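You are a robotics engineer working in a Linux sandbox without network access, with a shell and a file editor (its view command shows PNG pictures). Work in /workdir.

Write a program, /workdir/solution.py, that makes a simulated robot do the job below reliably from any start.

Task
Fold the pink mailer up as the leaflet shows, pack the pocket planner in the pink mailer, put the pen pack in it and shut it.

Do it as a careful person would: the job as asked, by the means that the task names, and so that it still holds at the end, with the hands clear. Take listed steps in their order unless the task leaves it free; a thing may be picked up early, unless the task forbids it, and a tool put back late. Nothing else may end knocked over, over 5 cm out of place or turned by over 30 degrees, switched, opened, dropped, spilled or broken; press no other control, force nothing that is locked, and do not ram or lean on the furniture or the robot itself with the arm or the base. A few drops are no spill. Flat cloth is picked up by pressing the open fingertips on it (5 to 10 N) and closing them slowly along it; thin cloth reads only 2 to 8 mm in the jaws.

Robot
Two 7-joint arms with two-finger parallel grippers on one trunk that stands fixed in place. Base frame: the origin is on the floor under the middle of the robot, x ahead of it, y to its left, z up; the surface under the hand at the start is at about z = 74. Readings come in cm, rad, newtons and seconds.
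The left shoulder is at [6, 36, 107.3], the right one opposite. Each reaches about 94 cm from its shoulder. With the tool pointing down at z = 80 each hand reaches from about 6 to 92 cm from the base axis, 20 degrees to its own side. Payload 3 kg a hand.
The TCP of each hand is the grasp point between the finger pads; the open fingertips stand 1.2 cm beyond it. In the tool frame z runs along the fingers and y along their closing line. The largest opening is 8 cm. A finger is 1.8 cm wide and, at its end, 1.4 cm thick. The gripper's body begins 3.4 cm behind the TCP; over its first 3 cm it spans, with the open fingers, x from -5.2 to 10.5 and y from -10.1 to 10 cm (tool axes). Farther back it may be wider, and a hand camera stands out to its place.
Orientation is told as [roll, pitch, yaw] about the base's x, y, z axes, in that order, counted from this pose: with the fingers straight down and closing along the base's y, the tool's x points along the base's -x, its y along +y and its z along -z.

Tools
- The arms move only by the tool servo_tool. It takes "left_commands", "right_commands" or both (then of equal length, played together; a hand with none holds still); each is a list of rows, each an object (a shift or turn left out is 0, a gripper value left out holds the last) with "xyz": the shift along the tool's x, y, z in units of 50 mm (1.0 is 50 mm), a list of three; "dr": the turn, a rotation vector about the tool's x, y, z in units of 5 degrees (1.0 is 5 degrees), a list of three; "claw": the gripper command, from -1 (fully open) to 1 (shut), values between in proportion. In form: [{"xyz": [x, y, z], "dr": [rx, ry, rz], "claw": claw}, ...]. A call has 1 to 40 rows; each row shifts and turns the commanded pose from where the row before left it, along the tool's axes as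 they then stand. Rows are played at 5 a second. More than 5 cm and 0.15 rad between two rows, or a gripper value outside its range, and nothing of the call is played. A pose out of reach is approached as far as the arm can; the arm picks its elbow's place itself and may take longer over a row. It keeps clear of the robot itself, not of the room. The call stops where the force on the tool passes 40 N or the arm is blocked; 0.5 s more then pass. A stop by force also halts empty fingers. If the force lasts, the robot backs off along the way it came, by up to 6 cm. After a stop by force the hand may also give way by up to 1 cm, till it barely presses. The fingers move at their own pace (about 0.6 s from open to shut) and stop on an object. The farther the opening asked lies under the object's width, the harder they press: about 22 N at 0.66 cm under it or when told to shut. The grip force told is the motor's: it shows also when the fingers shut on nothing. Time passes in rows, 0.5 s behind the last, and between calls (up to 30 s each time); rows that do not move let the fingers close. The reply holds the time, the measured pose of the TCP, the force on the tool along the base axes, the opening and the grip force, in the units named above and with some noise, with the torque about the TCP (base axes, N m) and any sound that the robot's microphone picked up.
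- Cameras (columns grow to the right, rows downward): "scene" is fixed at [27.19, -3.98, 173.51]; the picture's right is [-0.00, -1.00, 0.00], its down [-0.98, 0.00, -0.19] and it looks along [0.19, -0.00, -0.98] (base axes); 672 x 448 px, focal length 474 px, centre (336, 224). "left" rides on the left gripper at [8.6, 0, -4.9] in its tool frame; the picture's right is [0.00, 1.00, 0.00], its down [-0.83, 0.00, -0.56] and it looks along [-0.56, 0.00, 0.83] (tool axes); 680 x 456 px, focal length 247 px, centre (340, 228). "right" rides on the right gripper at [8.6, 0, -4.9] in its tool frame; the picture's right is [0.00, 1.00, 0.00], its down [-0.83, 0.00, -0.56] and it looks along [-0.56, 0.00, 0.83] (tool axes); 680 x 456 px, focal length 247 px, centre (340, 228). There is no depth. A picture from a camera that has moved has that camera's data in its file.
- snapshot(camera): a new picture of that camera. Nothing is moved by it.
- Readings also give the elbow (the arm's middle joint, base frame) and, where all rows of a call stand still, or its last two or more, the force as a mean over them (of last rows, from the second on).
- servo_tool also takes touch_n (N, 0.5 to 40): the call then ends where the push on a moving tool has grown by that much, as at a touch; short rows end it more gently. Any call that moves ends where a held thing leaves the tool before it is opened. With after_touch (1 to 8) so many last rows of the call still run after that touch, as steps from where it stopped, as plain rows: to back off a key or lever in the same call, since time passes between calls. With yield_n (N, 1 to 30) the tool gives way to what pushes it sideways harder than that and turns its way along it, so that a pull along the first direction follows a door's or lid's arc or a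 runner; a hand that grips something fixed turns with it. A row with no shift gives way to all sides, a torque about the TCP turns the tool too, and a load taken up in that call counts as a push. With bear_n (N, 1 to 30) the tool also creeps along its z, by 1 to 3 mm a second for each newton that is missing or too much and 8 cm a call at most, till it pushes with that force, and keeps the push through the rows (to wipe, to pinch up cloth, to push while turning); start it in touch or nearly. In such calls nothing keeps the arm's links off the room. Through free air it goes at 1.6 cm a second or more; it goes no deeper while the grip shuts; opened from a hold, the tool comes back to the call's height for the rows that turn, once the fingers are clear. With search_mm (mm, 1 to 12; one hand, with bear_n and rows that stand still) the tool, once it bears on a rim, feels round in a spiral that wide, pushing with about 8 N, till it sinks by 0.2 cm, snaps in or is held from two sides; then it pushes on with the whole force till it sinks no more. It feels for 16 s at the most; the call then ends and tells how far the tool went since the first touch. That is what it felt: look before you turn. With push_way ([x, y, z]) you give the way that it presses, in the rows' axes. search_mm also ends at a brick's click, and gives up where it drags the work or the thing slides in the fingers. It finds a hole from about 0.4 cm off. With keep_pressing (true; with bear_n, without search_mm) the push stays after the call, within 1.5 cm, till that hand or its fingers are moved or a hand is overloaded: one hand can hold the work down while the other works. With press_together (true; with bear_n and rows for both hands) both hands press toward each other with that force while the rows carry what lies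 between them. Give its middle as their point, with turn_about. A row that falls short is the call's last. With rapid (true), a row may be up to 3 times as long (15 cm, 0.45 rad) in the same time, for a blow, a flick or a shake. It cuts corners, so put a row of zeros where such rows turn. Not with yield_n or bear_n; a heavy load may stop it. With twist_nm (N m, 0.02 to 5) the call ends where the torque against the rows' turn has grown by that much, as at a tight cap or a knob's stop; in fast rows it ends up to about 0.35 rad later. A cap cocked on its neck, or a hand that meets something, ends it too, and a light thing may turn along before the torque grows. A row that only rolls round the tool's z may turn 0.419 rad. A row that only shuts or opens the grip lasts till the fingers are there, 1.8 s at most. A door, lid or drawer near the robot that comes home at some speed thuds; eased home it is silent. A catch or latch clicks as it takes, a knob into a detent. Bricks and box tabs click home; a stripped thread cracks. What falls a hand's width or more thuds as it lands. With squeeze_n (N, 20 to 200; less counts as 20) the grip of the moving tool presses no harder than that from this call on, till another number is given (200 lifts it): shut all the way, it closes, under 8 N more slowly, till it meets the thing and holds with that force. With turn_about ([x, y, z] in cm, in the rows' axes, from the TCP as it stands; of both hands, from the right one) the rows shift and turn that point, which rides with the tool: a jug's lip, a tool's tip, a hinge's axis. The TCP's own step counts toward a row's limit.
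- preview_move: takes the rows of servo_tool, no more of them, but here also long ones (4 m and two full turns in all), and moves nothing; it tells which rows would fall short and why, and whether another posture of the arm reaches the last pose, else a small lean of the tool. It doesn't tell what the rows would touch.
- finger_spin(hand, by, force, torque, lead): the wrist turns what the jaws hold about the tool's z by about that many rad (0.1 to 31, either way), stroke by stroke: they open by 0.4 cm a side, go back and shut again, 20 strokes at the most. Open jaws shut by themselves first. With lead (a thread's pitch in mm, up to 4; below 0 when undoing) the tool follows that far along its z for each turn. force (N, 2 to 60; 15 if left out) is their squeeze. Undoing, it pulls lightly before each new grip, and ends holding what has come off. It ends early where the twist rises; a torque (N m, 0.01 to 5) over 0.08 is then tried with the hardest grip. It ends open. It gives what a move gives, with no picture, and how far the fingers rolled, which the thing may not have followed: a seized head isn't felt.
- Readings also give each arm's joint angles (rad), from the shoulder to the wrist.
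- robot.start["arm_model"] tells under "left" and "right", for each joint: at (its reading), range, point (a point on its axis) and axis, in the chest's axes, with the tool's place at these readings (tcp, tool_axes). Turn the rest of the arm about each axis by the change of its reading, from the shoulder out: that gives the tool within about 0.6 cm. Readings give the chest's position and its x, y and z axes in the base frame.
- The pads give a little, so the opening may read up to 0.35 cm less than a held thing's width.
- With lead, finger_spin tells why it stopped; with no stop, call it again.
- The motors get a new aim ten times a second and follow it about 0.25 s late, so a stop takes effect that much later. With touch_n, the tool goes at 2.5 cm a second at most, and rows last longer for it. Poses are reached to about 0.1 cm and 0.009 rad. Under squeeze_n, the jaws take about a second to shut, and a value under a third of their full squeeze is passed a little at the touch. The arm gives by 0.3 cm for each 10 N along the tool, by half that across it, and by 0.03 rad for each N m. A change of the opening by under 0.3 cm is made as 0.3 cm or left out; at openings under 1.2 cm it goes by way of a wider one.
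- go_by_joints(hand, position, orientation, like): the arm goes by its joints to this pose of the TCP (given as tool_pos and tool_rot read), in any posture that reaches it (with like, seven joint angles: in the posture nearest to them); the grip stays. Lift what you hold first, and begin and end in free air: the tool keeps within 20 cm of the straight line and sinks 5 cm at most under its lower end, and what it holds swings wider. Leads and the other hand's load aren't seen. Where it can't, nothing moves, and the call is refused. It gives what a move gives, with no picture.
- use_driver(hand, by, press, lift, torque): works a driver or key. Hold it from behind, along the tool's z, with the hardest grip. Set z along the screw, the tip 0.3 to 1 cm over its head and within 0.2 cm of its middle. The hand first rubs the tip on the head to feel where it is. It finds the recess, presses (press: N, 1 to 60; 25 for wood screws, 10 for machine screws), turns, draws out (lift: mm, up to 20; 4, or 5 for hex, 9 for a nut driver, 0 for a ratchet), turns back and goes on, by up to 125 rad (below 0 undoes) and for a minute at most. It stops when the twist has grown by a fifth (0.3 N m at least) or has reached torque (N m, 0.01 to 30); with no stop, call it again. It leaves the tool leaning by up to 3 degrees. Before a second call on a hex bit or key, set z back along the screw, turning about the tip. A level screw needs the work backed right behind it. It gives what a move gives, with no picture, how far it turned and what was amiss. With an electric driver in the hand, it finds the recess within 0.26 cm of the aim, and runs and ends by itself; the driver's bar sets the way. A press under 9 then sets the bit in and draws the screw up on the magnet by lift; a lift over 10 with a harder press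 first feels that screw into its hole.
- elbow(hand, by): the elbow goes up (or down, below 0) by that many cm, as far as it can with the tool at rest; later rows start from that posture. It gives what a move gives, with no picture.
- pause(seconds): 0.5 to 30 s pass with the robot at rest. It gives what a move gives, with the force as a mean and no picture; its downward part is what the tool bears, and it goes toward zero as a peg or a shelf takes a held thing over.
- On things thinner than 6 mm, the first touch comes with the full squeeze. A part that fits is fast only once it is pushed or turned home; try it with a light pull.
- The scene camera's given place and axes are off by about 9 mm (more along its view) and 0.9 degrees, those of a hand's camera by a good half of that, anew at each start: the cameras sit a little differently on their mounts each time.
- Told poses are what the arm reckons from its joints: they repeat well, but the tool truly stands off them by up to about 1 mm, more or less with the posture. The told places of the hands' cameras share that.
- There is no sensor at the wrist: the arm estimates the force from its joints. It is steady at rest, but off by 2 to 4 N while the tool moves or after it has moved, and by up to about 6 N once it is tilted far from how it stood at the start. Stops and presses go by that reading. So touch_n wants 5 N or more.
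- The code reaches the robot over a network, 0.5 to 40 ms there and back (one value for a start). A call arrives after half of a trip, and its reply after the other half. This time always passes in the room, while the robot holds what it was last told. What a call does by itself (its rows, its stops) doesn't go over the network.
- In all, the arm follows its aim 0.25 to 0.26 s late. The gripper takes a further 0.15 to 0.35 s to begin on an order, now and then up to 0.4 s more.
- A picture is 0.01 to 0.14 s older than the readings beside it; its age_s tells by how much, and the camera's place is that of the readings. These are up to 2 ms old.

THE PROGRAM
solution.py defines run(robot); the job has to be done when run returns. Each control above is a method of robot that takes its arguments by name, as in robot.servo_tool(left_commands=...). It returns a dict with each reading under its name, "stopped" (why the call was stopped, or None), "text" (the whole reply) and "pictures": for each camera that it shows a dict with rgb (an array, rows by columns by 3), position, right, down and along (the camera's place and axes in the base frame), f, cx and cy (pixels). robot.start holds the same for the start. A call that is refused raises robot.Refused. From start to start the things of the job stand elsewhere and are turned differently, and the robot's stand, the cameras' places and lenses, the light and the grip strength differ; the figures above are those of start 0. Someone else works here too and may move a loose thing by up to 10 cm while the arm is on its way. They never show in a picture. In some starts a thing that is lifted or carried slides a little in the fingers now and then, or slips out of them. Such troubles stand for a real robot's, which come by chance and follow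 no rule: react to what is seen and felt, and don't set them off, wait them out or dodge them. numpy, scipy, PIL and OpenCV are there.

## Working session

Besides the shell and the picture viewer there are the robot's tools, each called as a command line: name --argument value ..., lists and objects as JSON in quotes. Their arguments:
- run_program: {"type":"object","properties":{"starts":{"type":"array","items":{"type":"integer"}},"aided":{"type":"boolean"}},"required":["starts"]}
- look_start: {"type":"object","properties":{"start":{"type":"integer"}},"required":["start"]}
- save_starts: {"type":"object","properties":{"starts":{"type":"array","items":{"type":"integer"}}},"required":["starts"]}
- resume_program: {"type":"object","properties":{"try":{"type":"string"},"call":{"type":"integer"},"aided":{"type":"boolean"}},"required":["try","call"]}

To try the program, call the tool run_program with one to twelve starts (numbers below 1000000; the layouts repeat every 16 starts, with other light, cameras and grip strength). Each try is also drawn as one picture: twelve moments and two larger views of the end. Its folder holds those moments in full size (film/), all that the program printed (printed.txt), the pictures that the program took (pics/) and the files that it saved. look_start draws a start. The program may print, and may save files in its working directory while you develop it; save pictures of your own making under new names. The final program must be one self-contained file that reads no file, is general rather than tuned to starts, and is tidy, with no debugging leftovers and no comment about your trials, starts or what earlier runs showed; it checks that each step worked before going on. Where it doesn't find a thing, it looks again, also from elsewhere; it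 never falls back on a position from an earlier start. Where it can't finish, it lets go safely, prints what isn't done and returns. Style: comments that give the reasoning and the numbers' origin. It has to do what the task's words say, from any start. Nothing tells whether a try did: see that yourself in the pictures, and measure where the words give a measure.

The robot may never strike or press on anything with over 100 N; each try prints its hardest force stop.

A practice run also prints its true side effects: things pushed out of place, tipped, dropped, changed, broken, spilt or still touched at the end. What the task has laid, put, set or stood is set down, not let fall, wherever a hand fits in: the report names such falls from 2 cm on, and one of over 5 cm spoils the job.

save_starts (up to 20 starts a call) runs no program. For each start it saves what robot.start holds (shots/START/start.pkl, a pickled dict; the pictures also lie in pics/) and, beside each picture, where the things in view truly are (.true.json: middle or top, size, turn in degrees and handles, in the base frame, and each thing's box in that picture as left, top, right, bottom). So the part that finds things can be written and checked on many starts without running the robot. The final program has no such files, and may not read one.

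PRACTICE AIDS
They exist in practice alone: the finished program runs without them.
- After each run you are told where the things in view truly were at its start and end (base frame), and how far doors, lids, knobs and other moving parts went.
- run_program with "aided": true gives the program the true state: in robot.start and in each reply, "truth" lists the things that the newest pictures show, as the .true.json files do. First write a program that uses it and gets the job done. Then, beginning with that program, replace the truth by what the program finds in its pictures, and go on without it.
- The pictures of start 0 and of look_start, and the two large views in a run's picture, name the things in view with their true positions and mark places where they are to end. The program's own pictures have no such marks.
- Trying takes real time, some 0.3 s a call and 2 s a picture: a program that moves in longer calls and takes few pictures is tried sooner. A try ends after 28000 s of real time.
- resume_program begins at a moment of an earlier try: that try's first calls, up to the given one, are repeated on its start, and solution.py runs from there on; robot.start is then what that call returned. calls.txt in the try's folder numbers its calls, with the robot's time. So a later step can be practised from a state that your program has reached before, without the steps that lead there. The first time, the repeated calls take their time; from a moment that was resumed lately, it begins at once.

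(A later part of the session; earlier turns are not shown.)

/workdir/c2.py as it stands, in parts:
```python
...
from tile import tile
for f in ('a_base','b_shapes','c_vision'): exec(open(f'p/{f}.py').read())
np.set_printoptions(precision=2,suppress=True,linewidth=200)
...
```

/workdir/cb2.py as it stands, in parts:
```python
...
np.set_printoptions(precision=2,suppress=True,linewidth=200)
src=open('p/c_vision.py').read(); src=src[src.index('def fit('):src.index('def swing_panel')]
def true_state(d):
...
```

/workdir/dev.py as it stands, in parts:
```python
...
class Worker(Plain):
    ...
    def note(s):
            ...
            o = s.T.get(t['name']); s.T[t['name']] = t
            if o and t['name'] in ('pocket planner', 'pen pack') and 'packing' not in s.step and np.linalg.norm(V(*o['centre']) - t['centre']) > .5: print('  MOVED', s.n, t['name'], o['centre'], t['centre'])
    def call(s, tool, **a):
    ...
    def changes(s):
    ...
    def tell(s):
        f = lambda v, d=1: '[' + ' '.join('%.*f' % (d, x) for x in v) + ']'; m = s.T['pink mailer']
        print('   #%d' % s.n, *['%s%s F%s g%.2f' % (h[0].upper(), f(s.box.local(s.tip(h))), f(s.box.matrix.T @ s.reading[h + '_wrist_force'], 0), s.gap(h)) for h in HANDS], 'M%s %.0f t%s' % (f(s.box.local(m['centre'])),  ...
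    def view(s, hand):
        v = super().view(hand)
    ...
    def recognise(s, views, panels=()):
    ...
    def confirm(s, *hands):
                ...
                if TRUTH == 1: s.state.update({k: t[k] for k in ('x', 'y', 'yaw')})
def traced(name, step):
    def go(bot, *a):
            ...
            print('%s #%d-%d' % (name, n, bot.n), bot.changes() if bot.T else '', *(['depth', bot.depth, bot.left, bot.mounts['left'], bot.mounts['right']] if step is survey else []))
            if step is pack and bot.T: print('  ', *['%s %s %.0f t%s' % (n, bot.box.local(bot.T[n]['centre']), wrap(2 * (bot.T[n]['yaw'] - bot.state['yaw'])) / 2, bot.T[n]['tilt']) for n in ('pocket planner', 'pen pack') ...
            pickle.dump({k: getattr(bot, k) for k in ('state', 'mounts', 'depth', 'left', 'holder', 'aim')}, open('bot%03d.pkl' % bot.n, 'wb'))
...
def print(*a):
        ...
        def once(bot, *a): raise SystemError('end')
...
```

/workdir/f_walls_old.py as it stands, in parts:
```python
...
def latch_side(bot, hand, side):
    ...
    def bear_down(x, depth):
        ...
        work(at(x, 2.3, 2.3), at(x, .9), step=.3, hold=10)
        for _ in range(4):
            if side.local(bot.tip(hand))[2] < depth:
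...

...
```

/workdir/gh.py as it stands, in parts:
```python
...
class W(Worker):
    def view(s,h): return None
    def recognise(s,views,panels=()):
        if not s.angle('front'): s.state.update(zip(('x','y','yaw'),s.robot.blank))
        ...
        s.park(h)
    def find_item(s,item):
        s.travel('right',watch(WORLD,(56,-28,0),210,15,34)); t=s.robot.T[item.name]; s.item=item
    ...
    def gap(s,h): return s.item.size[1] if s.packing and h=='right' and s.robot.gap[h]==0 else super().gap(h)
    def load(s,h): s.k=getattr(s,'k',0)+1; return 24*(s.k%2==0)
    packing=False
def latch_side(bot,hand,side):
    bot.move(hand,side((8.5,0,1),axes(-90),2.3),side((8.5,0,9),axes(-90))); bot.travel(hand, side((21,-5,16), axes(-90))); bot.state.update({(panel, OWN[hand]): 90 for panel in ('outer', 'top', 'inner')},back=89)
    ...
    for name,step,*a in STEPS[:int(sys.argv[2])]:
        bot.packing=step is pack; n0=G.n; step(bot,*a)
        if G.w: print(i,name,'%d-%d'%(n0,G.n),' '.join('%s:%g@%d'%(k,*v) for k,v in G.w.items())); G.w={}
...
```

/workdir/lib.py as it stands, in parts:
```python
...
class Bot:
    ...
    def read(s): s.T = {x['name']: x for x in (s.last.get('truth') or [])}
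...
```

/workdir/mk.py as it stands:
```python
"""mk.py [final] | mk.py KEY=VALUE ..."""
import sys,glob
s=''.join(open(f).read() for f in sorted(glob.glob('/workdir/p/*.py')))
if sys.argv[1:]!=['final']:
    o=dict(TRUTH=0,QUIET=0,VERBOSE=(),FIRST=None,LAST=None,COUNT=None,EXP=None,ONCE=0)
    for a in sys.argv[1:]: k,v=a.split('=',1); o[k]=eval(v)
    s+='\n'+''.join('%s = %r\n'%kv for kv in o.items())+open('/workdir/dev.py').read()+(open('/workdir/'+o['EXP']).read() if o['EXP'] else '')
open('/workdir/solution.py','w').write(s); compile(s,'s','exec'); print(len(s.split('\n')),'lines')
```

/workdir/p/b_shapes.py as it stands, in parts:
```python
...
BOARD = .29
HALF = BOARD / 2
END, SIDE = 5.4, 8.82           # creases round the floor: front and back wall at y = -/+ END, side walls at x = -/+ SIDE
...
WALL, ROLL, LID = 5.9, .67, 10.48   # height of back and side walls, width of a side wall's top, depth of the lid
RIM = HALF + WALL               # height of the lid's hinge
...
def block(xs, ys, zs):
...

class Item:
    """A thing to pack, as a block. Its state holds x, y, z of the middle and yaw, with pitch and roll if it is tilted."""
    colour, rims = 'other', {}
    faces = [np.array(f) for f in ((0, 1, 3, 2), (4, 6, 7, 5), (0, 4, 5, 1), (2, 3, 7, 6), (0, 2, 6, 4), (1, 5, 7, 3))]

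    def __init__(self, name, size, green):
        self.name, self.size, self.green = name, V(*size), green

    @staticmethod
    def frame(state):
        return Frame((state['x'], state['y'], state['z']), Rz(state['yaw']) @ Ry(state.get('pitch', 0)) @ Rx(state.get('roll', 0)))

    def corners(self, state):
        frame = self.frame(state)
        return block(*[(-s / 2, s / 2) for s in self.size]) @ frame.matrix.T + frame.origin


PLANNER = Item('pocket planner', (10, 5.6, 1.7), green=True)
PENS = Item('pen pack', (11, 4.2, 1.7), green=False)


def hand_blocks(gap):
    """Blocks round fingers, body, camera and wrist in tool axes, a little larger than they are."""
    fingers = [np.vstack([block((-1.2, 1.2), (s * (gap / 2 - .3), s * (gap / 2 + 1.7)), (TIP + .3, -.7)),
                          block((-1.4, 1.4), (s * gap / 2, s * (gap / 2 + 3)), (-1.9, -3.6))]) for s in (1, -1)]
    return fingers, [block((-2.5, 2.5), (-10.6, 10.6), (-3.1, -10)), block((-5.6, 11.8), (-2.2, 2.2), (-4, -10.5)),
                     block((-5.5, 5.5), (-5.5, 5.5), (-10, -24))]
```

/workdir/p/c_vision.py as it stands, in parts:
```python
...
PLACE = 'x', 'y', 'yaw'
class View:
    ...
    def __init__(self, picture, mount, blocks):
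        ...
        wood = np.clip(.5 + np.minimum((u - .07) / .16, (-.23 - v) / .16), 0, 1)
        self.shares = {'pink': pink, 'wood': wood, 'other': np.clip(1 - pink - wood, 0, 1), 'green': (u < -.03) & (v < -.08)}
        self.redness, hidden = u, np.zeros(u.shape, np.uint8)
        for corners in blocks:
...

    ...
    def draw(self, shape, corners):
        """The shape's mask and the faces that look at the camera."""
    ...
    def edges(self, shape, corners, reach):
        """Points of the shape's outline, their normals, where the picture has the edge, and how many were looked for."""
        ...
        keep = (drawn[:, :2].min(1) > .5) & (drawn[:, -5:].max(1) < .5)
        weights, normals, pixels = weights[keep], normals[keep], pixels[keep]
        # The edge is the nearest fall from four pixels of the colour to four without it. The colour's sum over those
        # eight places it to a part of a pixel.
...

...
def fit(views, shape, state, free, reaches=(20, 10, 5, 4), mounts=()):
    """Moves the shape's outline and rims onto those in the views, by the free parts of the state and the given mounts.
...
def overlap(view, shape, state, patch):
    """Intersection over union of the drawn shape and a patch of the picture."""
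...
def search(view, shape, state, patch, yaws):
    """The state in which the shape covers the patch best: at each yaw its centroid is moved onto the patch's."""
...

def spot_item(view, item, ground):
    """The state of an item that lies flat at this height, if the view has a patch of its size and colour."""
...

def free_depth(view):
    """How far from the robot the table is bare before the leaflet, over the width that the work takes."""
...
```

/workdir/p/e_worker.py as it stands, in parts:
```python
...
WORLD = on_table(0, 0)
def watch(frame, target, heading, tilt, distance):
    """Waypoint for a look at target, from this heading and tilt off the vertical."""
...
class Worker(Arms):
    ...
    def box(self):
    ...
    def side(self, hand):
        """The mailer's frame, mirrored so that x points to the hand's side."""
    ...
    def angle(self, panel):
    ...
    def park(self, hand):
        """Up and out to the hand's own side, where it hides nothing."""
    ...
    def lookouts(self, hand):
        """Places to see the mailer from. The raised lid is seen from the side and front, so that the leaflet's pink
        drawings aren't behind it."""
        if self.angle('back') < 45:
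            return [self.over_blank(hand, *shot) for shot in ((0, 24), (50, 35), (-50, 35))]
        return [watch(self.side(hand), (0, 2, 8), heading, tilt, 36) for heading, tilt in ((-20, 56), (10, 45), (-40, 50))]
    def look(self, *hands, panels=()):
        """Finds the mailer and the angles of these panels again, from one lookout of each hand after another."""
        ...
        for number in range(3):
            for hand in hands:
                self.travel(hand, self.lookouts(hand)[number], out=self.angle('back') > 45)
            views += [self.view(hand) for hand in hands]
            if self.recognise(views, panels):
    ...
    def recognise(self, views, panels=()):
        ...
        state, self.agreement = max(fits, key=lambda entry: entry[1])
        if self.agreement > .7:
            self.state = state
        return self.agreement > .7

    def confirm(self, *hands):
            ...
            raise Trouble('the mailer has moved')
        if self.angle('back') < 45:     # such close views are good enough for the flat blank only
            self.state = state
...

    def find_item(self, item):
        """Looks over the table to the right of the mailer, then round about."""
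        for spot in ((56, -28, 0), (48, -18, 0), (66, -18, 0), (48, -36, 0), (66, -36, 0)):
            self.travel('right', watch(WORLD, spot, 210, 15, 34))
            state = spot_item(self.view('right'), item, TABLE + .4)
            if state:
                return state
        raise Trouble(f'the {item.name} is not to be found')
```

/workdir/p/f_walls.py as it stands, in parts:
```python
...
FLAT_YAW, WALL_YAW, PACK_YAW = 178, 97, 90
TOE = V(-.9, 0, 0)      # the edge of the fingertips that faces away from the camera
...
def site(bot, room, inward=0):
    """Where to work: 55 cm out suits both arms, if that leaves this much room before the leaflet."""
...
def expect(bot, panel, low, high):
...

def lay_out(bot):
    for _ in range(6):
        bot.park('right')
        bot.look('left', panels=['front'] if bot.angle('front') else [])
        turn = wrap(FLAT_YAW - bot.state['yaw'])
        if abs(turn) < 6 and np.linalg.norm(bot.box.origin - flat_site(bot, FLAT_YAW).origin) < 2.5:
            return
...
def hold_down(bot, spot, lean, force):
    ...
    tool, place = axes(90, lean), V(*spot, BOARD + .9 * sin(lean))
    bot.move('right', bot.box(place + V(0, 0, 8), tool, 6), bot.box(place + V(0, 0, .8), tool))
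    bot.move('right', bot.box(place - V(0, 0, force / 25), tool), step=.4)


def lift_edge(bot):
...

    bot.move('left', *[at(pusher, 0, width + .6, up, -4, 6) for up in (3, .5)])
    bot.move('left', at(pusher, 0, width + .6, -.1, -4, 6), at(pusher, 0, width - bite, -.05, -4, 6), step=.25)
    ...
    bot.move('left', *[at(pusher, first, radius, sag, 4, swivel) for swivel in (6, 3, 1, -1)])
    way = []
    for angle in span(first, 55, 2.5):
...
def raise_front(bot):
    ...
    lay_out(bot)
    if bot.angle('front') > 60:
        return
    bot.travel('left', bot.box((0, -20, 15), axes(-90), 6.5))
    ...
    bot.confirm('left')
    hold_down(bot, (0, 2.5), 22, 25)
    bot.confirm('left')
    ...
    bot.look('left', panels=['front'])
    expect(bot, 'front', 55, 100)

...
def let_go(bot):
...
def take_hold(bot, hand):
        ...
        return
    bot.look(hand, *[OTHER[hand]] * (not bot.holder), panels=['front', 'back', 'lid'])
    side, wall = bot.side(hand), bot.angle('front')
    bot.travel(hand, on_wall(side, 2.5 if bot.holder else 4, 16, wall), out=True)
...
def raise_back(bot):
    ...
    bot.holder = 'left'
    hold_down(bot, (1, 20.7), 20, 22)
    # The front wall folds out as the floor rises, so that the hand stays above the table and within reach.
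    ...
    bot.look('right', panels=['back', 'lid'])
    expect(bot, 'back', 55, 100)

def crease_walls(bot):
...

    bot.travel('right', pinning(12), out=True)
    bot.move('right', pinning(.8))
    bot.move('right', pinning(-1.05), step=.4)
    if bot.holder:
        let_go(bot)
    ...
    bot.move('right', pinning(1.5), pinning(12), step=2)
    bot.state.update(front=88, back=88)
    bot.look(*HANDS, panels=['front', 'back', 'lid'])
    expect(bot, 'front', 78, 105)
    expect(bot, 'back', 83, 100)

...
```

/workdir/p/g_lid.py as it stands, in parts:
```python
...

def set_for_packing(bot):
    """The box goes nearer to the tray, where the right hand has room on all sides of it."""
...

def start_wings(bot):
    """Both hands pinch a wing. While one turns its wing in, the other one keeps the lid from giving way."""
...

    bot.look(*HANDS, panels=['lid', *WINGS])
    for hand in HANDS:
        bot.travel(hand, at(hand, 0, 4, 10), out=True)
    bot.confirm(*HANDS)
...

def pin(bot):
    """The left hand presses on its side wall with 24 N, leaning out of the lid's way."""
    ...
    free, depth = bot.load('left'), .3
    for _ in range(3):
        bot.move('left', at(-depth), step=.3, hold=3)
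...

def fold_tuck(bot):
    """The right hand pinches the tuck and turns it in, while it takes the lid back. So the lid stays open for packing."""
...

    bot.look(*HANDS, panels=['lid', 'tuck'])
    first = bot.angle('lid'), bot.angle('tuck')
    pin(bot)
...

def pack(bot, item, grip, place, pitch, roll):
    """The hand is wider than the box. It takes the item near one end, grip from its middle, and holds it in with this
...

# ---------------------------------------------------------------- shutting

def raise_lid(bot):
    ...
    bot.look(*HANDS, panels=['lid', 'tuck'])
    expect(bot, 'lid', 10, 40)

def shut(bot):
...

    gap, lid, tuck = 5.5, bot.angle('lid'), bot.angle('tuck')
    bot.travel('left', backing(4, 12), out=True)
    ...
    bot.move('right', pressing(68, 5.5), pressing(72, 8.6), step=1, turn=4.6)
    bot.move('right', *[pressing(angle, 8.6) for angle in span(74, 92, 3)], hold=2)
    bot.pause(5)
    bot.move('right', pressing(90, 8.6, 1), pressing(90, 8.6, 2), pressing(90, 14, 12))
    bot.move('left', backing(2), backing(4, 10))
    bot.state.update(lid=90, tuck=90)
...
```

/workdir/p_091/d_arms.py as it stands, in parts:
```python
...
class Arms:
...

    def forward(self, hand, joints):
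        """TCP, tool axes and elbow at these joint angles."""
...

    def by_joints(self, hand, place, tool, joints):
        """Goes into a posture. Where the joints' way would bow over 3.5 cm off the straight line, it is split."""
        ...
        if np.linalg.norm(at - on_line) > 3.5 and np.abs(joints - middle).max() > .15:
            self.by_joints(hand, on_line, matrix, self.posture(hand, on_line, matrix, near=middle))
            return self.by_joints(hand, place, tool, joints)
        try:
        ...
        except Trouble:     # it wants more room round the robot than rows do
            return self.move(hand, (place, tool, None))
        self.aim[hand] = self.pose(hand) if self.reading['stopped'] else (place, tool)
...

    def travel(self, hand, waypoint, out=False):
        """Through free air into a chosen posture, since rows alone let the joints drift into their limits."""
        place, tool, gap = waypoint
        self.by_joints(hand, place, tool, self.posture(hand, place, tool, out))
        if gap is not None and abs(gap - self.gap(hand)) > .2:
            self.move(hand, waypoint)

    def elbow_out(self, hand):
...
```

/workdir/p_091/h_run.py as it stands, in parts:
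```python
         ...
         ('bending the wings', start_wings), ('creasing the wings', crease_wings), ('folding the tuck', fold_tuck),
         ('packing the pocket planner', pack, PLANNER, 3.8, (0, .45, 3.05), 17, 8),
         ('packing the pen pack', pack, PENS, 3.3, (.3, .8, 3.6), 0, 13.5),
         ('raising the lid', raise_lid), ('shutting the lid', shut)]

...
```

```bash
cd /workdir && cat > ed.py <<'E'
def sub(f,a,b):
    f='/workdir/p/'+f+'.py' if '.' not in f else f
    s=open(f).read(); assert s.count(a)==1,(f,s.count(a),a); open(f,'w').write(s.replace(a,b))
def between(f,a,b,new):
    f='/workdir/p/'+f+'.py' if '.' not in f else f
    s=open(f).read(); assert s.count(a)==1,(f,s.count(a),a); i=s.index(a); j=s.index(b,i+len(a)) if b else len(s); open(f,'w').write(s[:i]+new+s[j:])
E
python - <<'E'
from ed import *
# vision
sub('c_vision',"""        weights, normals, pixels = weights[keep], normals[keep], pixels[keep]
        # The edge""","""        # A panel seen edge on piles up many lines in one place, which is to count once.
        keep = np.flatnonzero(keep)[np.unique(pixels[keep, reach + 4] // 3, axis=0, return_index=True)[1]]
        weights, normals, pixels = weights[keep], normals[keep], pixels[keep]
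        # The edge""")
sub('c_vision',"""        self.shares = {'pink': pink, 'wood': wood, 'other': np.clip(1 - pink - wood, 0, 1), 'green': (u < -.03) & (v < -.08)}
""","""        other, green = np.clip(1 - pink - wood, 0, 1), (u < -.03) & (v < -.08)
        self.shares = {'pink': pink, 'other': other, 'green': green, 'pale': other * ~green}
""")
between('c_vision',"def spot_item(","def free_depth",'''def fit_item(view, shape, state, free):
    """The item's state, if it fits the view. Its print is blanked out first, since that would make edges."""
    drawn = view.draw(shape, shape.corners(state))[0]
    colour = view.shares[shape.colour]
    colour[ndimage.binary_erosion(drawn, iterations=3) & ndimage.binary_fill_holes(ndimage.binary_closing(colour > .5, iterations=3))] = 1
    state, agreement = fit([view], shape, state, free, (8, 5, 4))
    return state if agreement > .55 else None


def spot_item(view, item, ground):
    """The state of an item that lies flat at this height, if the view has a patch of its size and colour."""
    other = cv2.morphologyEx(((view.shares[item.colour] > .5) & view.clear).astype(np.uint8), cv2.MORPH_OPEN, np.ones((3, 3)))
    found = []
    for outline in cv2.findContours(other, cv2.RETR_EXTERNAL, cv2.CHAIN_APPROX_SIMPLE)[0]:
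        if cv2.contourArea(outline) > 300:
            patch = cv2.fillConvexPoly(np.zeros_like(other), cv2.convexHull(outline), 1) > 0
            if (view.shares['green'][patch].mean() > .4) == (item is PLANNER):
                state = search(view, item, {'z': ground + item.size[2] / 2}, patch, range(0, 180, 15))
                found.append((overlap(view, item, state, patch), state))
    score, state = max(found, key=lambda entry: entry[0], default=(0, None))
    return fit_item(view, item, state, PLACE) if score > .65 else None


def spot_held(view, held):
    """How an item lies in the fingers: first the droop at which it covers most of its colour, then the fit."""
    def score(droop):
        return ((2 * view.shares['other'] - 1) * view.clear)[view.draw(held, held.corners({'droop': droop}))[0]].sum()

    droop = max(range(-20, 91, 4), key=score)
    state = {'droop': droop, 'x': 0, 'z': 0}
    return fit_item(view, held, state, list(state)) or state


''')
between('b_shapes',"class Item:","def hand_blocks",'''class Item:
    """A thing to pack, as a block. Its state holds x, y, z of the middle and yaw."""
    rims = {}
    faces = [np.array(f) for f in ((0, 1, 3, 2), (4, 6, 7, 5), (0, 4, 5, 1), (2, 3, 7, 6), (0, 2, 6, 4), (1, 5, 7, 3))]

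    def __init__(self, name, size, colour):
        self.name, self.size, self.colour = name, V(*size), colour

    def frame(self, state):
        return Frame((state['x'], state['y'], state['z']), Rz(state['yaw']))

    def corners(self, state):
        frame = self.frame(state)
        return block(*[(-s / 2, s / 2) for s in self.size]) @ frame.matrix.T + frame.origin


class Held(Item):
    """An item that is meant to be at a frame, gripped at a spot. Its state holds its droop about that spot and its slide x, z."""

    def __init__(self, item, meant, spot):
        super().__init__(item.name, item.size, 'other')
        self.meant, self.spot = meant, spot

    def frame(self, state):
        return self.meant.child(self.spot, Ry(state['droop'])).child(V(state.get('x', 0), 0, state.get('z', 0)) - self.spot)


PLANNER = Item('pocket planner', (10, 5.6, 1.7), 'other')
PENS = Item('pen pack', (11, 4.2, 1.7), 'pale')


''')
# worker
sub('e_worker',"""            for hand in hands:
                self.travel(hand, self.lookouts(hand)[number], out=self.angle('back') > 45)
""","""            for hand in hands:
                self.travel(hand, self.lookouts(hand)[number], out=self.angle('back') > 30, loose=True)
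""")
sub('e_worker',"""        if self.angle('back') < 45:
            return [self.over""","""        if self.angle('back') <= 30:
            return [self.over""")
sub('e_worker',"""        if self.agreement > .7:
            self.state = state
        return self.agreement > .7""","""        if self.agreement > .68:
            self.state = state
        return self.agreement > .68""")
sub('e_worker',"if self.angle('back') < 45:     #","if self.angle('back') <= 30:    #")
between('e_worker',"    def find_item(",None,'''    def find_item(self, item):
        """Looks over the table to the right of the mailer, then round about. What lies inside the mailer doesn't count."""
        for spot in ((56, -28, 0), (48, -16, 0), (66, -16, 0), (44, -36, 0), (68, -36, 0), (66, 2, 0)):
            self.travel('right', watch(WORLD, spot, 210, 15, 34), loose=True)
            state = spot_item(self.view('right'), item, TABLE + .35)    # on the tray's floor
            if state and (np.abs(self.box.local(item.frame(state).origin)[:2]) > (SIDE, END)).any():
                return state
        raise Trouble(f'the {item.name} is not to be found')
''')
sub('d_arms',"    def by_joints(self, hand, place, tool, joints):","    def by_joints(self, hand, place, tool, joints, loose):")
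sub('d_arms',"near=middle))\n            return self.by_joints(hand, place, tool, joints)","near=middle), loose)\n            return self.by_joints(hand, place, tool, joints, loose)")
sub('d_arms',"return self.move(hand, (place, tool, None))","return self.move(hand, (place, tool, None), loose=loose)")
sub('d_arms',"def travel(self, hand, waypoint, out=False):","def travel(self, hand, waypoint, out=False, loose=False):")
sub('d_arms',"self.by_joints(hand, place, tool, self.posture(hand, place, tool, out))","self.by_joints(hand, place, tool, self.posture(hand, place, tool, out), loose)")
sub('d_arms',"            self.move(hand, waypoint)\n","            self.move(hand, self.shifted(hand, gap=gap), loose=True)\n")
sub('d_arms',"    def forward(self",'''    def press(self, hand, at, force):
        """Comes down till the hand bears this force; at(up) is its waypoint so far above where it should touch.

        The arm gives .03 cm to a newton along the fingers and half that across them."""
        self.move(hand, at(.8), hold=3)
        give, free, depth, missing = .015 * (1 + self.aim[hand][1][2, 2] ** 2), self.load(hand), 0, force
        for _ in range(6):
            depth += give * min(missing, 17)
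            self.move(hand, at(-depth), step=.3, hold=3)
            missing = force - (self.load(hand) - free)
            if missing < 3:
                return
        raise Trouble(f'the {hand} hand finds nothing to press on')

    def forward(self''')
# walls
sub('f_walls',"bot.look('left', panels=['front'] if bot.angle('front') else [])\n        turn = wrap(FLAT_YAW - bot.state['yaw'])\n        if abs(turn)","bot.look('left', panels=['front', 'back'])\n        turn = wrap(FLAT_YAW - bot.state['yaw'])\n        if bot.angle('back') > 30 or abs(turn)")
sub('f_walls',"""    bot.move('right', bot.box(place + V(0, 0, 8), tool, 6), bot.box(place + V(0, 0, .8), tool))
    bot.move('right', bot.box(place - V(0, 0, force / 25), tool), step=.4)
""","""    bot.move('right', bot.box(place + V(0, 0, 8), tool, 6))
    bot.press('right', lambda up: bot.box(place + V(0, 0, up), tool), force)
""")
sub('f_walls',"hold_down(bot, (0, 2.5), 22, 25)","hold_down(bot, (0, 2.5), 22, 28)")
sub('f_walls',"hold_down(bot, (1, 20.7), 20, 22)","hold_down(bot, (1, 20.7), 20, 25)")
between('f_walls',"    bot.move('left', *[at(pusher, 0, width + .6, up, -4, 6)","    way = []",'''    first, radius, sag = np.degrees(.95 / width), width, 0
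    if bot.angle('front') > first + 2:      # it stands high enough already
        bot.move('left', *[at(lifter, first, width + 2, up, 4, -2) for up in (5, 0)])
    else:
        bot.move('left', *[at(pusher, 0, width + .6, up, -4, 6) for up in (3, .5)])
        bot.move('left', at(pusher, 0, width + .6, -.1, -4, 6), at(pusher, 0, width - bite, -.05, -4, 6), step=.25)
        bot.move('left', *[at(pusher, 8 * t, width - bite, 0, 5 * t - 4, 6) for t in (.25, .5, .75, 1)])
        # Where the finger has come to tells the edge's true radius, and how far the arm sags under its load.
        reached = hinge.local(bot.tip('left', pusher))
        radius, sag = np.hypot(*reached[1:]) - bite - .08, (width - bite) * sin(8) - reached[2]
        bot.move('left', *[at(pusher, first, radius, sag, 4, swivel) for swivel in (6, 3, 1, -1)])
''')
sub('f_walls',"    if bot.angle('front') > 60:\n        return","    if bot.angle('front') > 58 or bot.angle('back') > 30:\n        return")
sub('f_walls',"expect(bot, 'front', 55, 100)","expect(bot, 'front', 58, 100)")
sub('f_walls',"    lay_out(bot)\n    front = bot.angle('front')","    raise_front(bot)    # only looks, unless a failed swing has left the front wall too flat to grip\n    if bot.angle('back') > 30:\n        return\n    front = bot.angle('front')")
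sub('f_walls',"expect(bot, 'back', 55, 100)","expect(bot, 'back', 30, 100)")
sub('f_walls',"""    bot.travel('right', pinning(12), out=True)
    bot.move('right', pinning(.8))
    bot.move('right', pinning(-1.05), step=.4)
""","""    if not bot.holder:
        bot.look(*HANDS, panels=['front', 'back', 'lid'])
    bot.travel('right', pinning(12), out=True)
    bot.press('right', pinning, 27)
""")
sub('f_walls',"bot.state.update(front=88, back=88)","bot.state.update({(ear, s): -8 for ear in ('front ear', 'back ear') for s in (1, -1)}, front=84, back=86)")
sub('f_walls',"expect(bot, 'front', 78, 105)\n    expect(bot, 'back', 83, 100)","expect(bot, 'front', 76, 105)\n    expect(bot, 'back', 78, 100)")
sub('f_walls',"panels=['front', 'back', 'lid'])\n    side, wall","panels=['back', 'lid', *['front'] * (not bot.holder)])\n    side, wall")
# lid
between('g_lid',"def set_for_packing(","def start_wings",'''def packing_site(bot):
    return on_table(site(bot, 21)[0], 5, PACK_YAW)


def set_for_packing(bot):
    """The box goes nearer to the tray, where the right hand has room on all sides of it."""
    take_hold(bot, 'left')
    bot.park('right')
    carry(bot, packing_site(bot).origin[:2], PACK_YAW)
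    let_go(bot)


def find_box(bot, *panels):
    """Looks at the box. If it has been moved off its site, both hands take it between them and slide it back."""
    def both(frame, out, up=0):
        return {hand: [frame.side(OWN[hand])((SIDE + HALF + out, 0, 4 + up), axes(0, 25), 6, TOE)] for hand in HANDS}

    bot.look(*HANDS, panels=panels)
    goal = packing_site(bot)
    if np.linalg.norm(goal.origin - bot.box.origin) > 3.5 or abs(wrap(bot.state['yaw'] - PACK_YAW)) > 8:
        for hand, way in both(bot.box, 6, 12).items():
            bot.travel(hand, *way, out=True)
        bot.go(both(bot.box, 1.5))
        bot.go(both(bot.box, -.1), step=.5)
        bot.go(both(goal, -.1), step=1, turn=2)
        bot.go(both(goal, 1.5))
        bot.go(both(goal, 6, 12))
        bot.state.update(x=goal.origin[0], y=goal.origin[1], yaw=PACK_YAW)
        bot.look(*HANDS, panels=panels)


''')
s=open('p/g_lid.py').read()
for a,b in (("    bot.look(*HANDS, panels=['lid', *WINGS])\n    for hand in HANDS:\n        bot.travel(hand, at(","    find_box(bot, 'lid', *WINGS)\n    if min(map(bot.angle, WINGS)) > 45:\n        return\n    for hand in HANDS:\n        bot.travel(hand, at("),
 ("    bot.look(*HANDS, panels=['lid', *WINGS])\n    away","    find_box(bot, 'lid', *WINGS)\n    away"),
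 ("    bot.look(*HANDS, panels=['lid', 'tuck'])\n    first = bot.angle('lid'), bot","    find_box(bot, 'lid', 'tuck')\n    first = bot.angle('lid'), bot"),
 ("    bot.look(*HANDS, panels=['lid', 'tuck'])\n    first = bot.angle('lid') - 17","    find_box(bot, 'lid', 'tuck')\n    first = bot.angle('lid') - 17")): sub('g_lid',a,b)
between('g_lid',"def pin(","def fold_tuck",'''def pinning(bot, up, out=0):
    """The left hand's lower finger edges on top of its side wall. It lies nearly level, so that the wing passes it."""
    return bot.box((SIDE - ROLL / 2 + out, 0, RIM + HALF + up), axes(180, 72, 0), 6.2, TOE)


def pin(bot):
    bot.travel('left', pinning(bot, 9, 9), out=True)
    bot.move('left', pinning(bot, 3))
    bot.press('left', lambda up: pinning(bot, up), 24)


def unpin(bot):
    bot.move('left', pinning(bot, 1.5), pinning(bot, 9, 9), step=2.5)


''')
between('g_lid',"def pack(","# ---------------------------------------------------------------- shutting",'''class Packing:
    """How one item goes in. The hand is wider than the box, so it takes the item near one end, grip from its middle, and
    holds it in at place with this pitch and roll. The item is let go with its lowest corner just above its ground."""

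    def __init__(self, item, grip, place, pitch, roll, ground):
        self.item, self.place, self.pitch, self.roll, self.ground = item, place, pitch, roll, ground
        self.spot = V(-grip, 0, .5 * sin(pitch) - .1)

    def holding(self, frame, shift=(0, 0, 0), gap=None):
        """The right hand's waypoint that has the item at this frame, shifted in the base's axes."""
        return Frame(frame.origin + shift, frame.matrix)(self.spot, axes(180, self.pitch), gap)

    def is_held(self, bot):
        return abs(bot.gap('right') - self.item.size[1]) < .5 and bot.reading['right_grip_force'] > 5

    def in_hand(self, bot):
        """The item's droop and slide in the fingers, as the hand's own camera sees them."""
        view = bot.view('right')
        if not self.is_held(bot):
            raise Trouble(f'the {self.item.name} is not in the hand')
        matrix = bot.pose('right')[1] @ axes(180, self.pitch).T
        return spot_held(view, Held(self.item, Frame(bot.tip('right') - matrix @ self.spot, matrix), self.spot))

    def is_in(self, bot):
        """Looks down into the box."""
        bot.travel('right', watch(bot.side('right'), (0, 0, 2), -15, 20, 30), out=True)
        state = spot_item(bot.view('right'), self.item, TABLE + self.ground)
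        return state and (np.abs(bot.box.local(self.item.frame(state).origin)[:2]) < (SIDE, END)).all()

    def pick_up(self, bot):
        """Returns where the item lay. It is seen again from close above, as it may have been moved while the hand came."""
        state, gap = bot.find_item(self.item), min(8, self.item.size[1] + 2.4)
        for height in (12, 12, 5, 5):
            lying = min((self.item.frame(state | {'yaw': state['yaw'] + turn}) for turn in (0, 180)),
                        key=lambda frame: twist('right', self.holding(frame)))
            if height > 5:
                bot.travel('right', self.holding(lying, (0, 0, height), gap), out=True)
            else:
                bot.move('right', self.holding(lying, (0, 0, height)))
            before, state = state, spot_item(bot.view('right'), self.item, TABLE + .35)
            if not state:
                raise Trouble(f'the {self.item.name} has moved')
            if height == 5 and np.hypot(state['x'] - before['x'], state['y'] - before['y']) < .6:
                break
        bot.move('right', self.holding(lying, (0, 0, 2.5)))
        bot.move('right', self.holding(lying), step=.4, touch_n=8)
        bot.move('right', self.holding(lying, gap=0), hold=4)
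        return lying

    def put_back(self, bot, lying):
        """Lays a badly held item down where it lay. If it droops, it is stood on its far end and swung down about that."""
        def tilted(droop, up):
            corner = V(self.item.size[0] / 2, 0, -self.item.size[2] / 2)
            grip = lying.child(corner, Ry(droop)).point(self.spot - corner)
            return self.holding(lying, grip - lying.point(self.spot) + V(0, 0, up))

        bot.move('right', bot.shifted('right', up=max(0, TABLE + 17 - bot.tip('right')[2])), loose=True)
        bot.move('right', self.holding(lying, (0, 0, 15)), loose=True)
        droop = np.clip(self.in_hand(bot)['droop'], 0, 80)
        bot.move('right', tilted(droop, 2), loose=True)
        bot.move('right', *[tilted(angle, .15) for angle in span(droop, 0, 5)], step=.8, loose=True)

    def __call__(self, bot):
        find_box(bot, 'lid')
        if self.is_in(bot):
            return
        lying = self.pick_up(bot)
        try:
            self.put_in(bot, lying)
        except Trouble:
            if self.is_held(bot):
                self.put_back(bot, lying)
            raise
        if not self.is_in(bot):
            raise Trouble(f'the {self.item.name} does not lie in the box')

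    def put_in(self, bot, lying):
        def above(x, y, up, gap=None):
            return self.holding(bot.box.child(self.place, Ry(self.pitch) @ Rx(self.roll)), bot.box.matrix @ (x, y, up), gap)

        if not self.is_held(bot):
            raise Trouble(f'the {self.item.name} is not in the hand')
        # It comes over the box's front corner, as the palm would meet the wing from the side.
        bot.move('right', self.holding(lying, (0, 0, 2)), self.holding(lying, (0, 0, 10)), above(-19, -5, 9), step=2.5)
        bot.look('left', panels=['lid'])
        held = self.in_hand(bot)
        if abs(held['droop']) > 20 or abs(held['x']) > 1.2 or abs(held['z']) > .6:
            raise Trouble(f'the {self.item.name} has slid in the fingers')
        # The floor turns a slight droop back as the item comes down on it.
        x, up = -held['x'], 8 + 9 * sin(max(0, held['droop']))
        bot.move('right', above(-17, -5, up), above(x - 1, -4, up), above(x, 0, up), above(x, 0, 5), step=2.5)
        bot.move('right', above(x, 0, 2), above(x, 0, 0), step=.8)
        bot.move('right', above(x, 0, 0, self.item.size[1] + .7), hold=4, loose=True)
        bot.move('right', above(x, 0, 3), above(x - 2, 0, 14), step=2)


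''')
sub('h_run',"""         ('packing the pocket planner', pack, PLANNER, 3.8, (0, .45, 3.05), 17, 8),
         ('packing the pen pack', pack, PENS, 3.3, (.3, .8, 3.6), 0, 13.5),
""","""         ('packing the pocket planner', Packing(PLANNER, 3.8, (0, .45, 3.05), 17, 8, BOARD)),
         ('packing the pen pack', Packing(PENS, 3.3, (.3, .8, 3.6), 0, 13.5, BOARD + PLANNER.size[2])),
""")
sub('h_run',"for _ in range(3):","for _ in range(4):")
sub('g_lid',"expect(bot, 'lid', 10, 40)","expect(bot, 'lid', 3, 50)")
between('g_lid',"    gap, lid, tuck = 5.5","    bot.move('right', *[pressing(angle",'''    find_box(bot, 'lid', 'tuck')
    gap, lid, tuck = 5.5, bot.angle('lid'), bot.angle('tuck')
    bot.travel('left', backing(4, 12), out=True)
    bot.move('left', backing(1.5))
    bot.move('left', backing(0), step=.6)
    if lid > 66 and tuck > 80:      # the tuck is in already
        bot.travel('right', pressing(lid, 8.6, 8)[:2] + (gap,), out=True)
        bot.move('right', pressing(lid, 8.6, 1))
    else:
        bot.travel('right', steering(lid, tuck, 8), out=True)
        bot.move('right', steering(lid, tuck, 2))
        keys = [(lid, tuck - 6), (lid, tuck), *[(max(lid, angle), bend) for angle, bend in ((36, 80), (40, 90), (45, 105), (52, 117))]]
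        bot.move('right', *[steering(*key) for key in blend(keys, 4)], hold=2)
        bot.move('right', *[steering(*key) for key in blend([(52, 117), (62, 115), (68, 107)], 2)])
        bot.move('right', pressing(68, 5.5), pressing(72, 8.6), step=1, turn=4.6)
''')
sub('g_lid',"span(74, 92, 3)], hold=2)","span(max(74, min(lid, 86)), 92, 3)], hold=2)")
sub('g_lid',"    bot.move('right', pressing(90, 8.6, 1), pressing(90, 8.6, 2), pressing(90, 14, 12))\n    bot.move('left', backing(2), backing(4, 10))","    bot.move('right', pressing(90, 8.6, 1), pressing(90, 8.6, 2), pressing(90, 14, 12))\n    bot.move('left', backing(2), backing(4, 10))")
# dev
sub('dev.py',"if step is pack and bot.T:","if 'packing' in name and bot.T:")
sub('dev.py',"m['tilt']), s.changes())","m['tilt']), s.changes(), *s.items())")
sub('dev.py',"    def view(s, hand):","""    def items(s):
        n = s.step[12:]
        if n not in s.T: return []
        t = s.T[n]; p, R = s.pose('right'); return ['I', s.box.local(t['centre']).round(1), '%.0f t%s' % (wrap(2 * (t['yaw'] - s.state['yaw'])) / 2, t['tilt']), 'hand', (R.T @ (t['centre'] - p)).round(1)]
    def view(s, hand):""")
sub('dev.py',"if o and t['name'] in ('pocket planner', 'pen pack') and 'packing' not in s.step and","if o and t['name'] in ('pocket planner', 'pen pack') and not .5 < s.gap('right') < 6.4 and")
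sub('dev.py',"def traced(","""_held, _item = spot_held, spot_item
def spot_held(view, held):
    st = _held(view, held); t = BOT.T.get(held.name)
    print('  held', BOT.n, *['%s %.1f' % kv for kv in st.items()], *(['err', (held.meant.matrix.T @ (held.frame(st).origin - t['centre'])).round(1)] if t else [])); return st
def spot_item(view, item, ground):
    st = _item(view, item, ground); t = BOT.T.get(item.name)
    print('  item', BOT.n, item.name, *([(V(st['x'], st['y'], st['z']) - t['centre']).round(1), '%.0f' % (wrap(2 * (st['yaw'] - t['yaw'])) / 2)] if st and t else [st])); return st
def traced(""")
sub('gh.py',"bot.packing=step is pack;","bot.packing=isinstance(step,Packing); bot.item=getattr(step,'item',None);")
sub('gh.py',"    def view(s,h): return None","    def view(s,h): return None\n    def confirm(s,*h): s.recognise([])")
sub('gh.py',"def latch_side(","""Packing.is_held=lambda s,b: True
Packing.in_hand=lambda s,b: dict(droop=0,x=0,z=0)
def spot_item(v,item,ground):
    t=G.T[item.name]; n=bot.__dict__.setdefault('seen',[]); n.append(item)
    return dict(zip('xyz',t['centre']),yaw=t['yaw']) if ground==TABLE+.35 else dict(bot.state,z=75) if n.count(item)>1 else None
def latch_side(""")
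sub('gh.py',"def load(s,h): s.k=getattr(s,'k',0)+1; return 24*(s.k%2==0)","def load(s,h): s.k=getattr(s,'k',0)+1; return 28*(s.k%2==0)")
E
python gh.py "[0,1,2,4]" 18
```

```text
0 raising the front wall 18-54 r-tray:0.1@25 blank-leaf:2@27 lj4:0@29
0 creasing the walls 73-99 larm-box:-0.2@78 lj7:0@84 l-leaf:0.7@93
0 folding the right back ear 119-135 r-wall:0.3@128 elbow:-42.4@126
0 folding the left side wall 141-164 hands:1.7@161 ltravel-box:1.1@164
0 folding the right side wall 164-187 r-tray:1.1@180 hands:1.7@183 rarm-box:1.3@184 rtravel-box:0.2@186
0 setting the box by the tray 187-193 larm-box:-3@191
0 bending the wings 193-209 r-wall:0.9@201 elbow:-41.8@201 hands:1.6@206
0 folding the tuck 226-246 rarm-box:-2.4@238
0 packing the pocket planner 246-266 r-tray:0@256
0 packing the pen pack 266-286 r-wall:-1.1@278 elbow:-43.7@277 r-tray:0@277
0 shutting the lid 302-321 hands:1.3@313
0 calls 321
1 raising the front wall 17-70 lj4:0.1@34 arms:2.1@61
1 creasing the walls 88-113 larm-box:-1.3@93 lj7:0@98
1 folding the right back ear 133-149 r-wall:0@140 elbow:-42.7@140
1 folding the left side wall 155-178 hands:1.7@175 ltravel-box:1.1@178
1 folding the right side wall 178-201 r-tray:1@194 hands:1.7@197 rarm-box:1.3@198 rtravel-box:0.3@200
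1 setting the box by the tray 201-207 larm-box:-3@205
1 bending the wings 207-223 r-wall:0.9@219 elbow:-41.8@219 hands:1.6@220
1 creasing the wings 223-240 r-wall:0.9@224 elbow:-41.7@226
1 folding the tuck 240-260 rarm-box:-2.4@252
1 packing the pocket planner 260-279 r-wall:0.4@271 elbow:-42.2@270 r-tray:0@270
1 packing the pen pack 279-299 r-tray:0@290
1 shutting the lid 315-334 hands:1.3@326
1 calls 334
2 raising the front wall 18-55 arms:2.4@46
2 creasing the walls 74-99 larm-box:-1.2@79 lj7:0@84 l-leaf:2.3@93
2 folding the right back ear 119-135 r-wall:0@126 elbow:-42.7@126 r-tray:1.5@132
2 folding the left side wall 141-164 hands:1.7@161 ltravel-box:1.1@164
2 folding the right side wall 164-187 r-tray:1.6@180 hands:1.7@183 rarm-box:1.3@184 rtravel-box:0.3@186
2 setting the box by the tray 187-193 larm-box:-3@191
2 bending the wings 193-209 r-wall:0.9@205 elbow:-41.8@205 hands:1.6@206
2 creasing the wings 209-226 r-wall:0.9@210 elbow:-41.7@212
2 folding the tuck 226-246 rarm-box:-2.4@238
2 packing the pocket planner 246-267 r-tray:0@257
2 packing the pen pack 267-287 r-tray:0@278
2 shutting the lid 303-322 hands:1.3@314
2 calls 322
4 raising the front wall 18-55 arms:2.1@46
4 creasing the walls 73-98 larm-box:-1.3@78 lj7:0@83
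4 folding the right back ear 118-134 r-wall:0@125 elbow:-42.7@125
4 folding the left side wall 140-163 hands:1.7@160 ltravel-box:1.1@163
4 folding the right side wall 163-186 hands:1.7@182 rarm-box:1.3@183 rtravel-box:0.3@185
4 setting the box by the tray 186-192 larm-box:-3@190
4 bending the wings 192-208 r-wall:0.9@204 elbow:-41.8@204 hands:1.6@205
4 creasing the wings 208-225 r-wall:0.9@209 elbow:-41.7@211
4 folding the tuck 225-245 rarm-box:-2.4@237
4 packing the pocket planner 245-265 r-wall:0.5@251 r-tray:0@255
4 packing the pen pack 265-285 r-tray:0@276
4 shutting the lid 301-320 hands:1.3@312
4 calls 320
```

```bash
cd /workdir && python - <<'E'
from ed import *
between('g_lid',"    def pick_up(self, bot):","        bot.move('right', self.holding(lying, (0, 0, 2.5)))",'''    def lying(self, state):
        """The item's frame, turned so that the end to grip is the easier one."""
        if not state:
            raise Trouble(f'the {self.item.name} has moved')
        return min((self.item.frame(state | {'yaw': state['yaw'] + turn}) for turn in (0, 180)),
                   key=lambda frame: twist('right', self.holding(frame)))

    def pick_up(self, bot):
        """Returns where the item lay. It is seen again from close above, as it may have been moved while the hand came."""
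        lying = self.lying(bot.find_item(self.item))
        bot.travel('right', self.holding(lying, (0, 0, 12), min(8, self.item.size[1] + 2.4)))
        for number in range(4):
            before, lying = lying, self.lying(spot_item(bot.view('right'), self.item, TABLE + .35))
            if number and np.linalg.norm(lying.origin - before.origin) < .6:
                break
            bot.move('right', self.holding(lying, (0, 0, 5)))
''')
E
python gh.py "[0,1,3,4,8,15]" 16 | grep packing; python mk.py TRUTH=2 QUIET=0 ONCE=1 "VERBOSE=('',)"
```

```text
0 packing the pocket planner 246-266 r-tray:0@256
0 packing the pen pack 266-286 r-tray:0@276
1 packing the pocket planner 260-279 r-tray:0@269
1 packing the pen pack 279-299 r-tray:0@289
3 packing the pocket planner 260-279 r-tray:0@269
3 packing the pen pack 279-299 r-tray:0@289
4 packing the pocket planner 245-264 r-wall:0.5@251 r-tray:0@254
4 packing the pen pack 264-284 r-tray:0@274
8 packing the pocket planner 275-294 r-wall:-2.1@286 r-tray:0@284
8 packing the pen pack 294-314 r-wall:0.8@306 r-tray:0@304
15 packing the pocket planner 261-280 r-wall:-7.4@267 r-tray:0@270
15 packing the pen pack 280-300 r-wall:-1.7@286 r-tray:0@290
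1592 lines
```

resume_program --try "097_start98" --call 342 --aided true

```text
start 98: the program ran to its end; ended at 727 s after 60 calls; force stops 0; side effects: order planner is still touched; picture: runs/101_start98/film.png
truly, at the start (base frame, cm): pink mailer middle [44.0, 10.1, 74.1], turned -131.0 degrees; pocket planner middle [46.1, -23.1, 75.2], turned -120.0 degrees; pink mailer inside top [44.3, 9.8, 74.3], turned -131.0 degrees; pen pack middle [54.4, -28.3, 75.2], turned -125.0 degrees; order tray middle [50.2, -25.6, 74.5], turned -122.0 degrees; pink mailer left outer wall middle [51.8, 18.9, 74.1], turned to -0.0 degrees (shut 90.0, open 0.0); pink mailer left wall top middle [54.0, 21.4, 74.1], turned to 0.0 degrees (shut 90.0, open 0.0); pink mailer left inner wall middle [56.1, 23.8, 74.1], turned to 0.0 degrees (shut 90.0, open 0.0); pink mailer left front ear middle [45.0, 23.6, 74.1], turned to -0.0 degrees (shut 90.0, open 0.0); pink mailer left back ear middle [57.3, 12.8, 74.1], turned to 0.0 degrees (shut 90.0, open 0.0); pink mailer front wall middle [37.7, 15.6, 74.1], turned to 0.0 degrees (shut 90.0, open 0.0); pink mailer back wall middle [50.3, 4.5, 74.1], turned to -0.0 degrees (shut 90.0, open 0.0); pink mailer left lid wing middle [62.9, 6.5, 74.1], turned to 0.0 degrees (shut 90.0, open 0.0); pink mailer right lid wing middle [49.9, -8.3, 74.1], turned to 0.0 degrees (shut 90.0, open 0.0); pink mailer lid middle [56.4, -0.9, 74.1], turned to -0.0 degrees (shut 90.0, open 0.0); pink mailer tuck flap middle [62.2, -6.1, 74.1], turned to -0.0 degrees (shut 90.0, open 0.0)
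truly, at the end (base frame, cm): pink mailer middle [54.3, 5.7, 74.1], turned 92.0 degrees; pocket planner middle [46.0, -22.9, 75.4], turned -121.0 degrees; pink mailer inside top [53.9, 5.7, 74.3], turned 92.0 degrees; pen pack middle [54.4, -28.3, 75.2], turned -125.0 degrees; order tray middle [50.2, -25.6, 74.5], turned -122.0 degrees; pink mailer left back ear middle [51.4, -2.9, 77.0], turned to 89.5 degrees (shut 90.0, open 0.0); pink mailer left outer wall middle [54.5, -3.2, 77.1], turned to 89.5 degrees (shut 90.0, open 0.0); pink mailer left lid wing middle [46.2, -2.4, 85.0], turned to 85.8 degrees (shut 90.0, open 0.0); pink mailer left wall top middle [54.5, -2.8, 80.1], turned to 88.6 degrees (shut 90.0, open 0.0); pink mailer left inner wall middle [54.5, -2.5, 77.2], turned to 90.7 degrees (shut 90.0, open 0.0); pink mailer right lid wing middle [45.7, 13.3, 85.0], turned to 86.8 degrees (shut 90.0, open 0.0); pink mailer right wall top middle [54.0, 14.2, 80.1], turned to 89.6 degrees (shut 90.0, open 0.0); pink mailer right outer wall middle [54.0, 14.5, 77.1], turned to 89.5 degrees (shut 90.0, open 0.0); pink mailer right inner wall middle [54.0, 13.8, 77.2], turned to 89.7 degrees (shut 90.0, open 0.0); pink mailer tuck flap middle [41.2, 5.3, 89.0], turned to 66.1 degrees (shut 90.0, open 0.0); pink mailer lid middle [44.7, 5.4, 83.3], turned to -51.0 degrees (shut 90.0, open 0.0)
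truly, parts that move: pink mailer left outer wall turns from 90 (shut) to 0 (open) degrees: -0 at the start, -0 to 89.5 on the way, 89.5 at the end; pink mailer left wall top turns from 90 (shut) to 0 (open) degrees: 0 at the start, 0 to 88.6 on the way, 88.6 at the end; pink mailer left inner wall turns from 90 (shut) to 0 (open) degrees: 0 at the start, 0 to 90.7 on the way, 90.7 at the end; pink mailer left front ear turns from 90 (shut) to 0 (open) degrees: -0 at the start, -0 to -0 on the way, -0 at the end; pink mailer left back ear turns from 90 (shut) to 0 (open) degrees: 0 at the start, 0 to 89.5 on the way, 89.5 at the end; pink mailer front wall turns from 90 (shut) to 0 (open) degrees: 0 at the start, 0 to 90.1 on the way, 90.1 at the end; pink mailer back wall turns from 90 (shut) to 0 (open) degrees: -0 at the start, -0 to 90.3 on the way, 89.1 at the end; pink mailer left lid wing turns from 90 (shut) to 0 (open) degrees: 0 at the start, 0 to 85.9 on the way, 85.8 at the end
Trouble while packing the pocket planner: the pocket planner has slid in the fingers.
```

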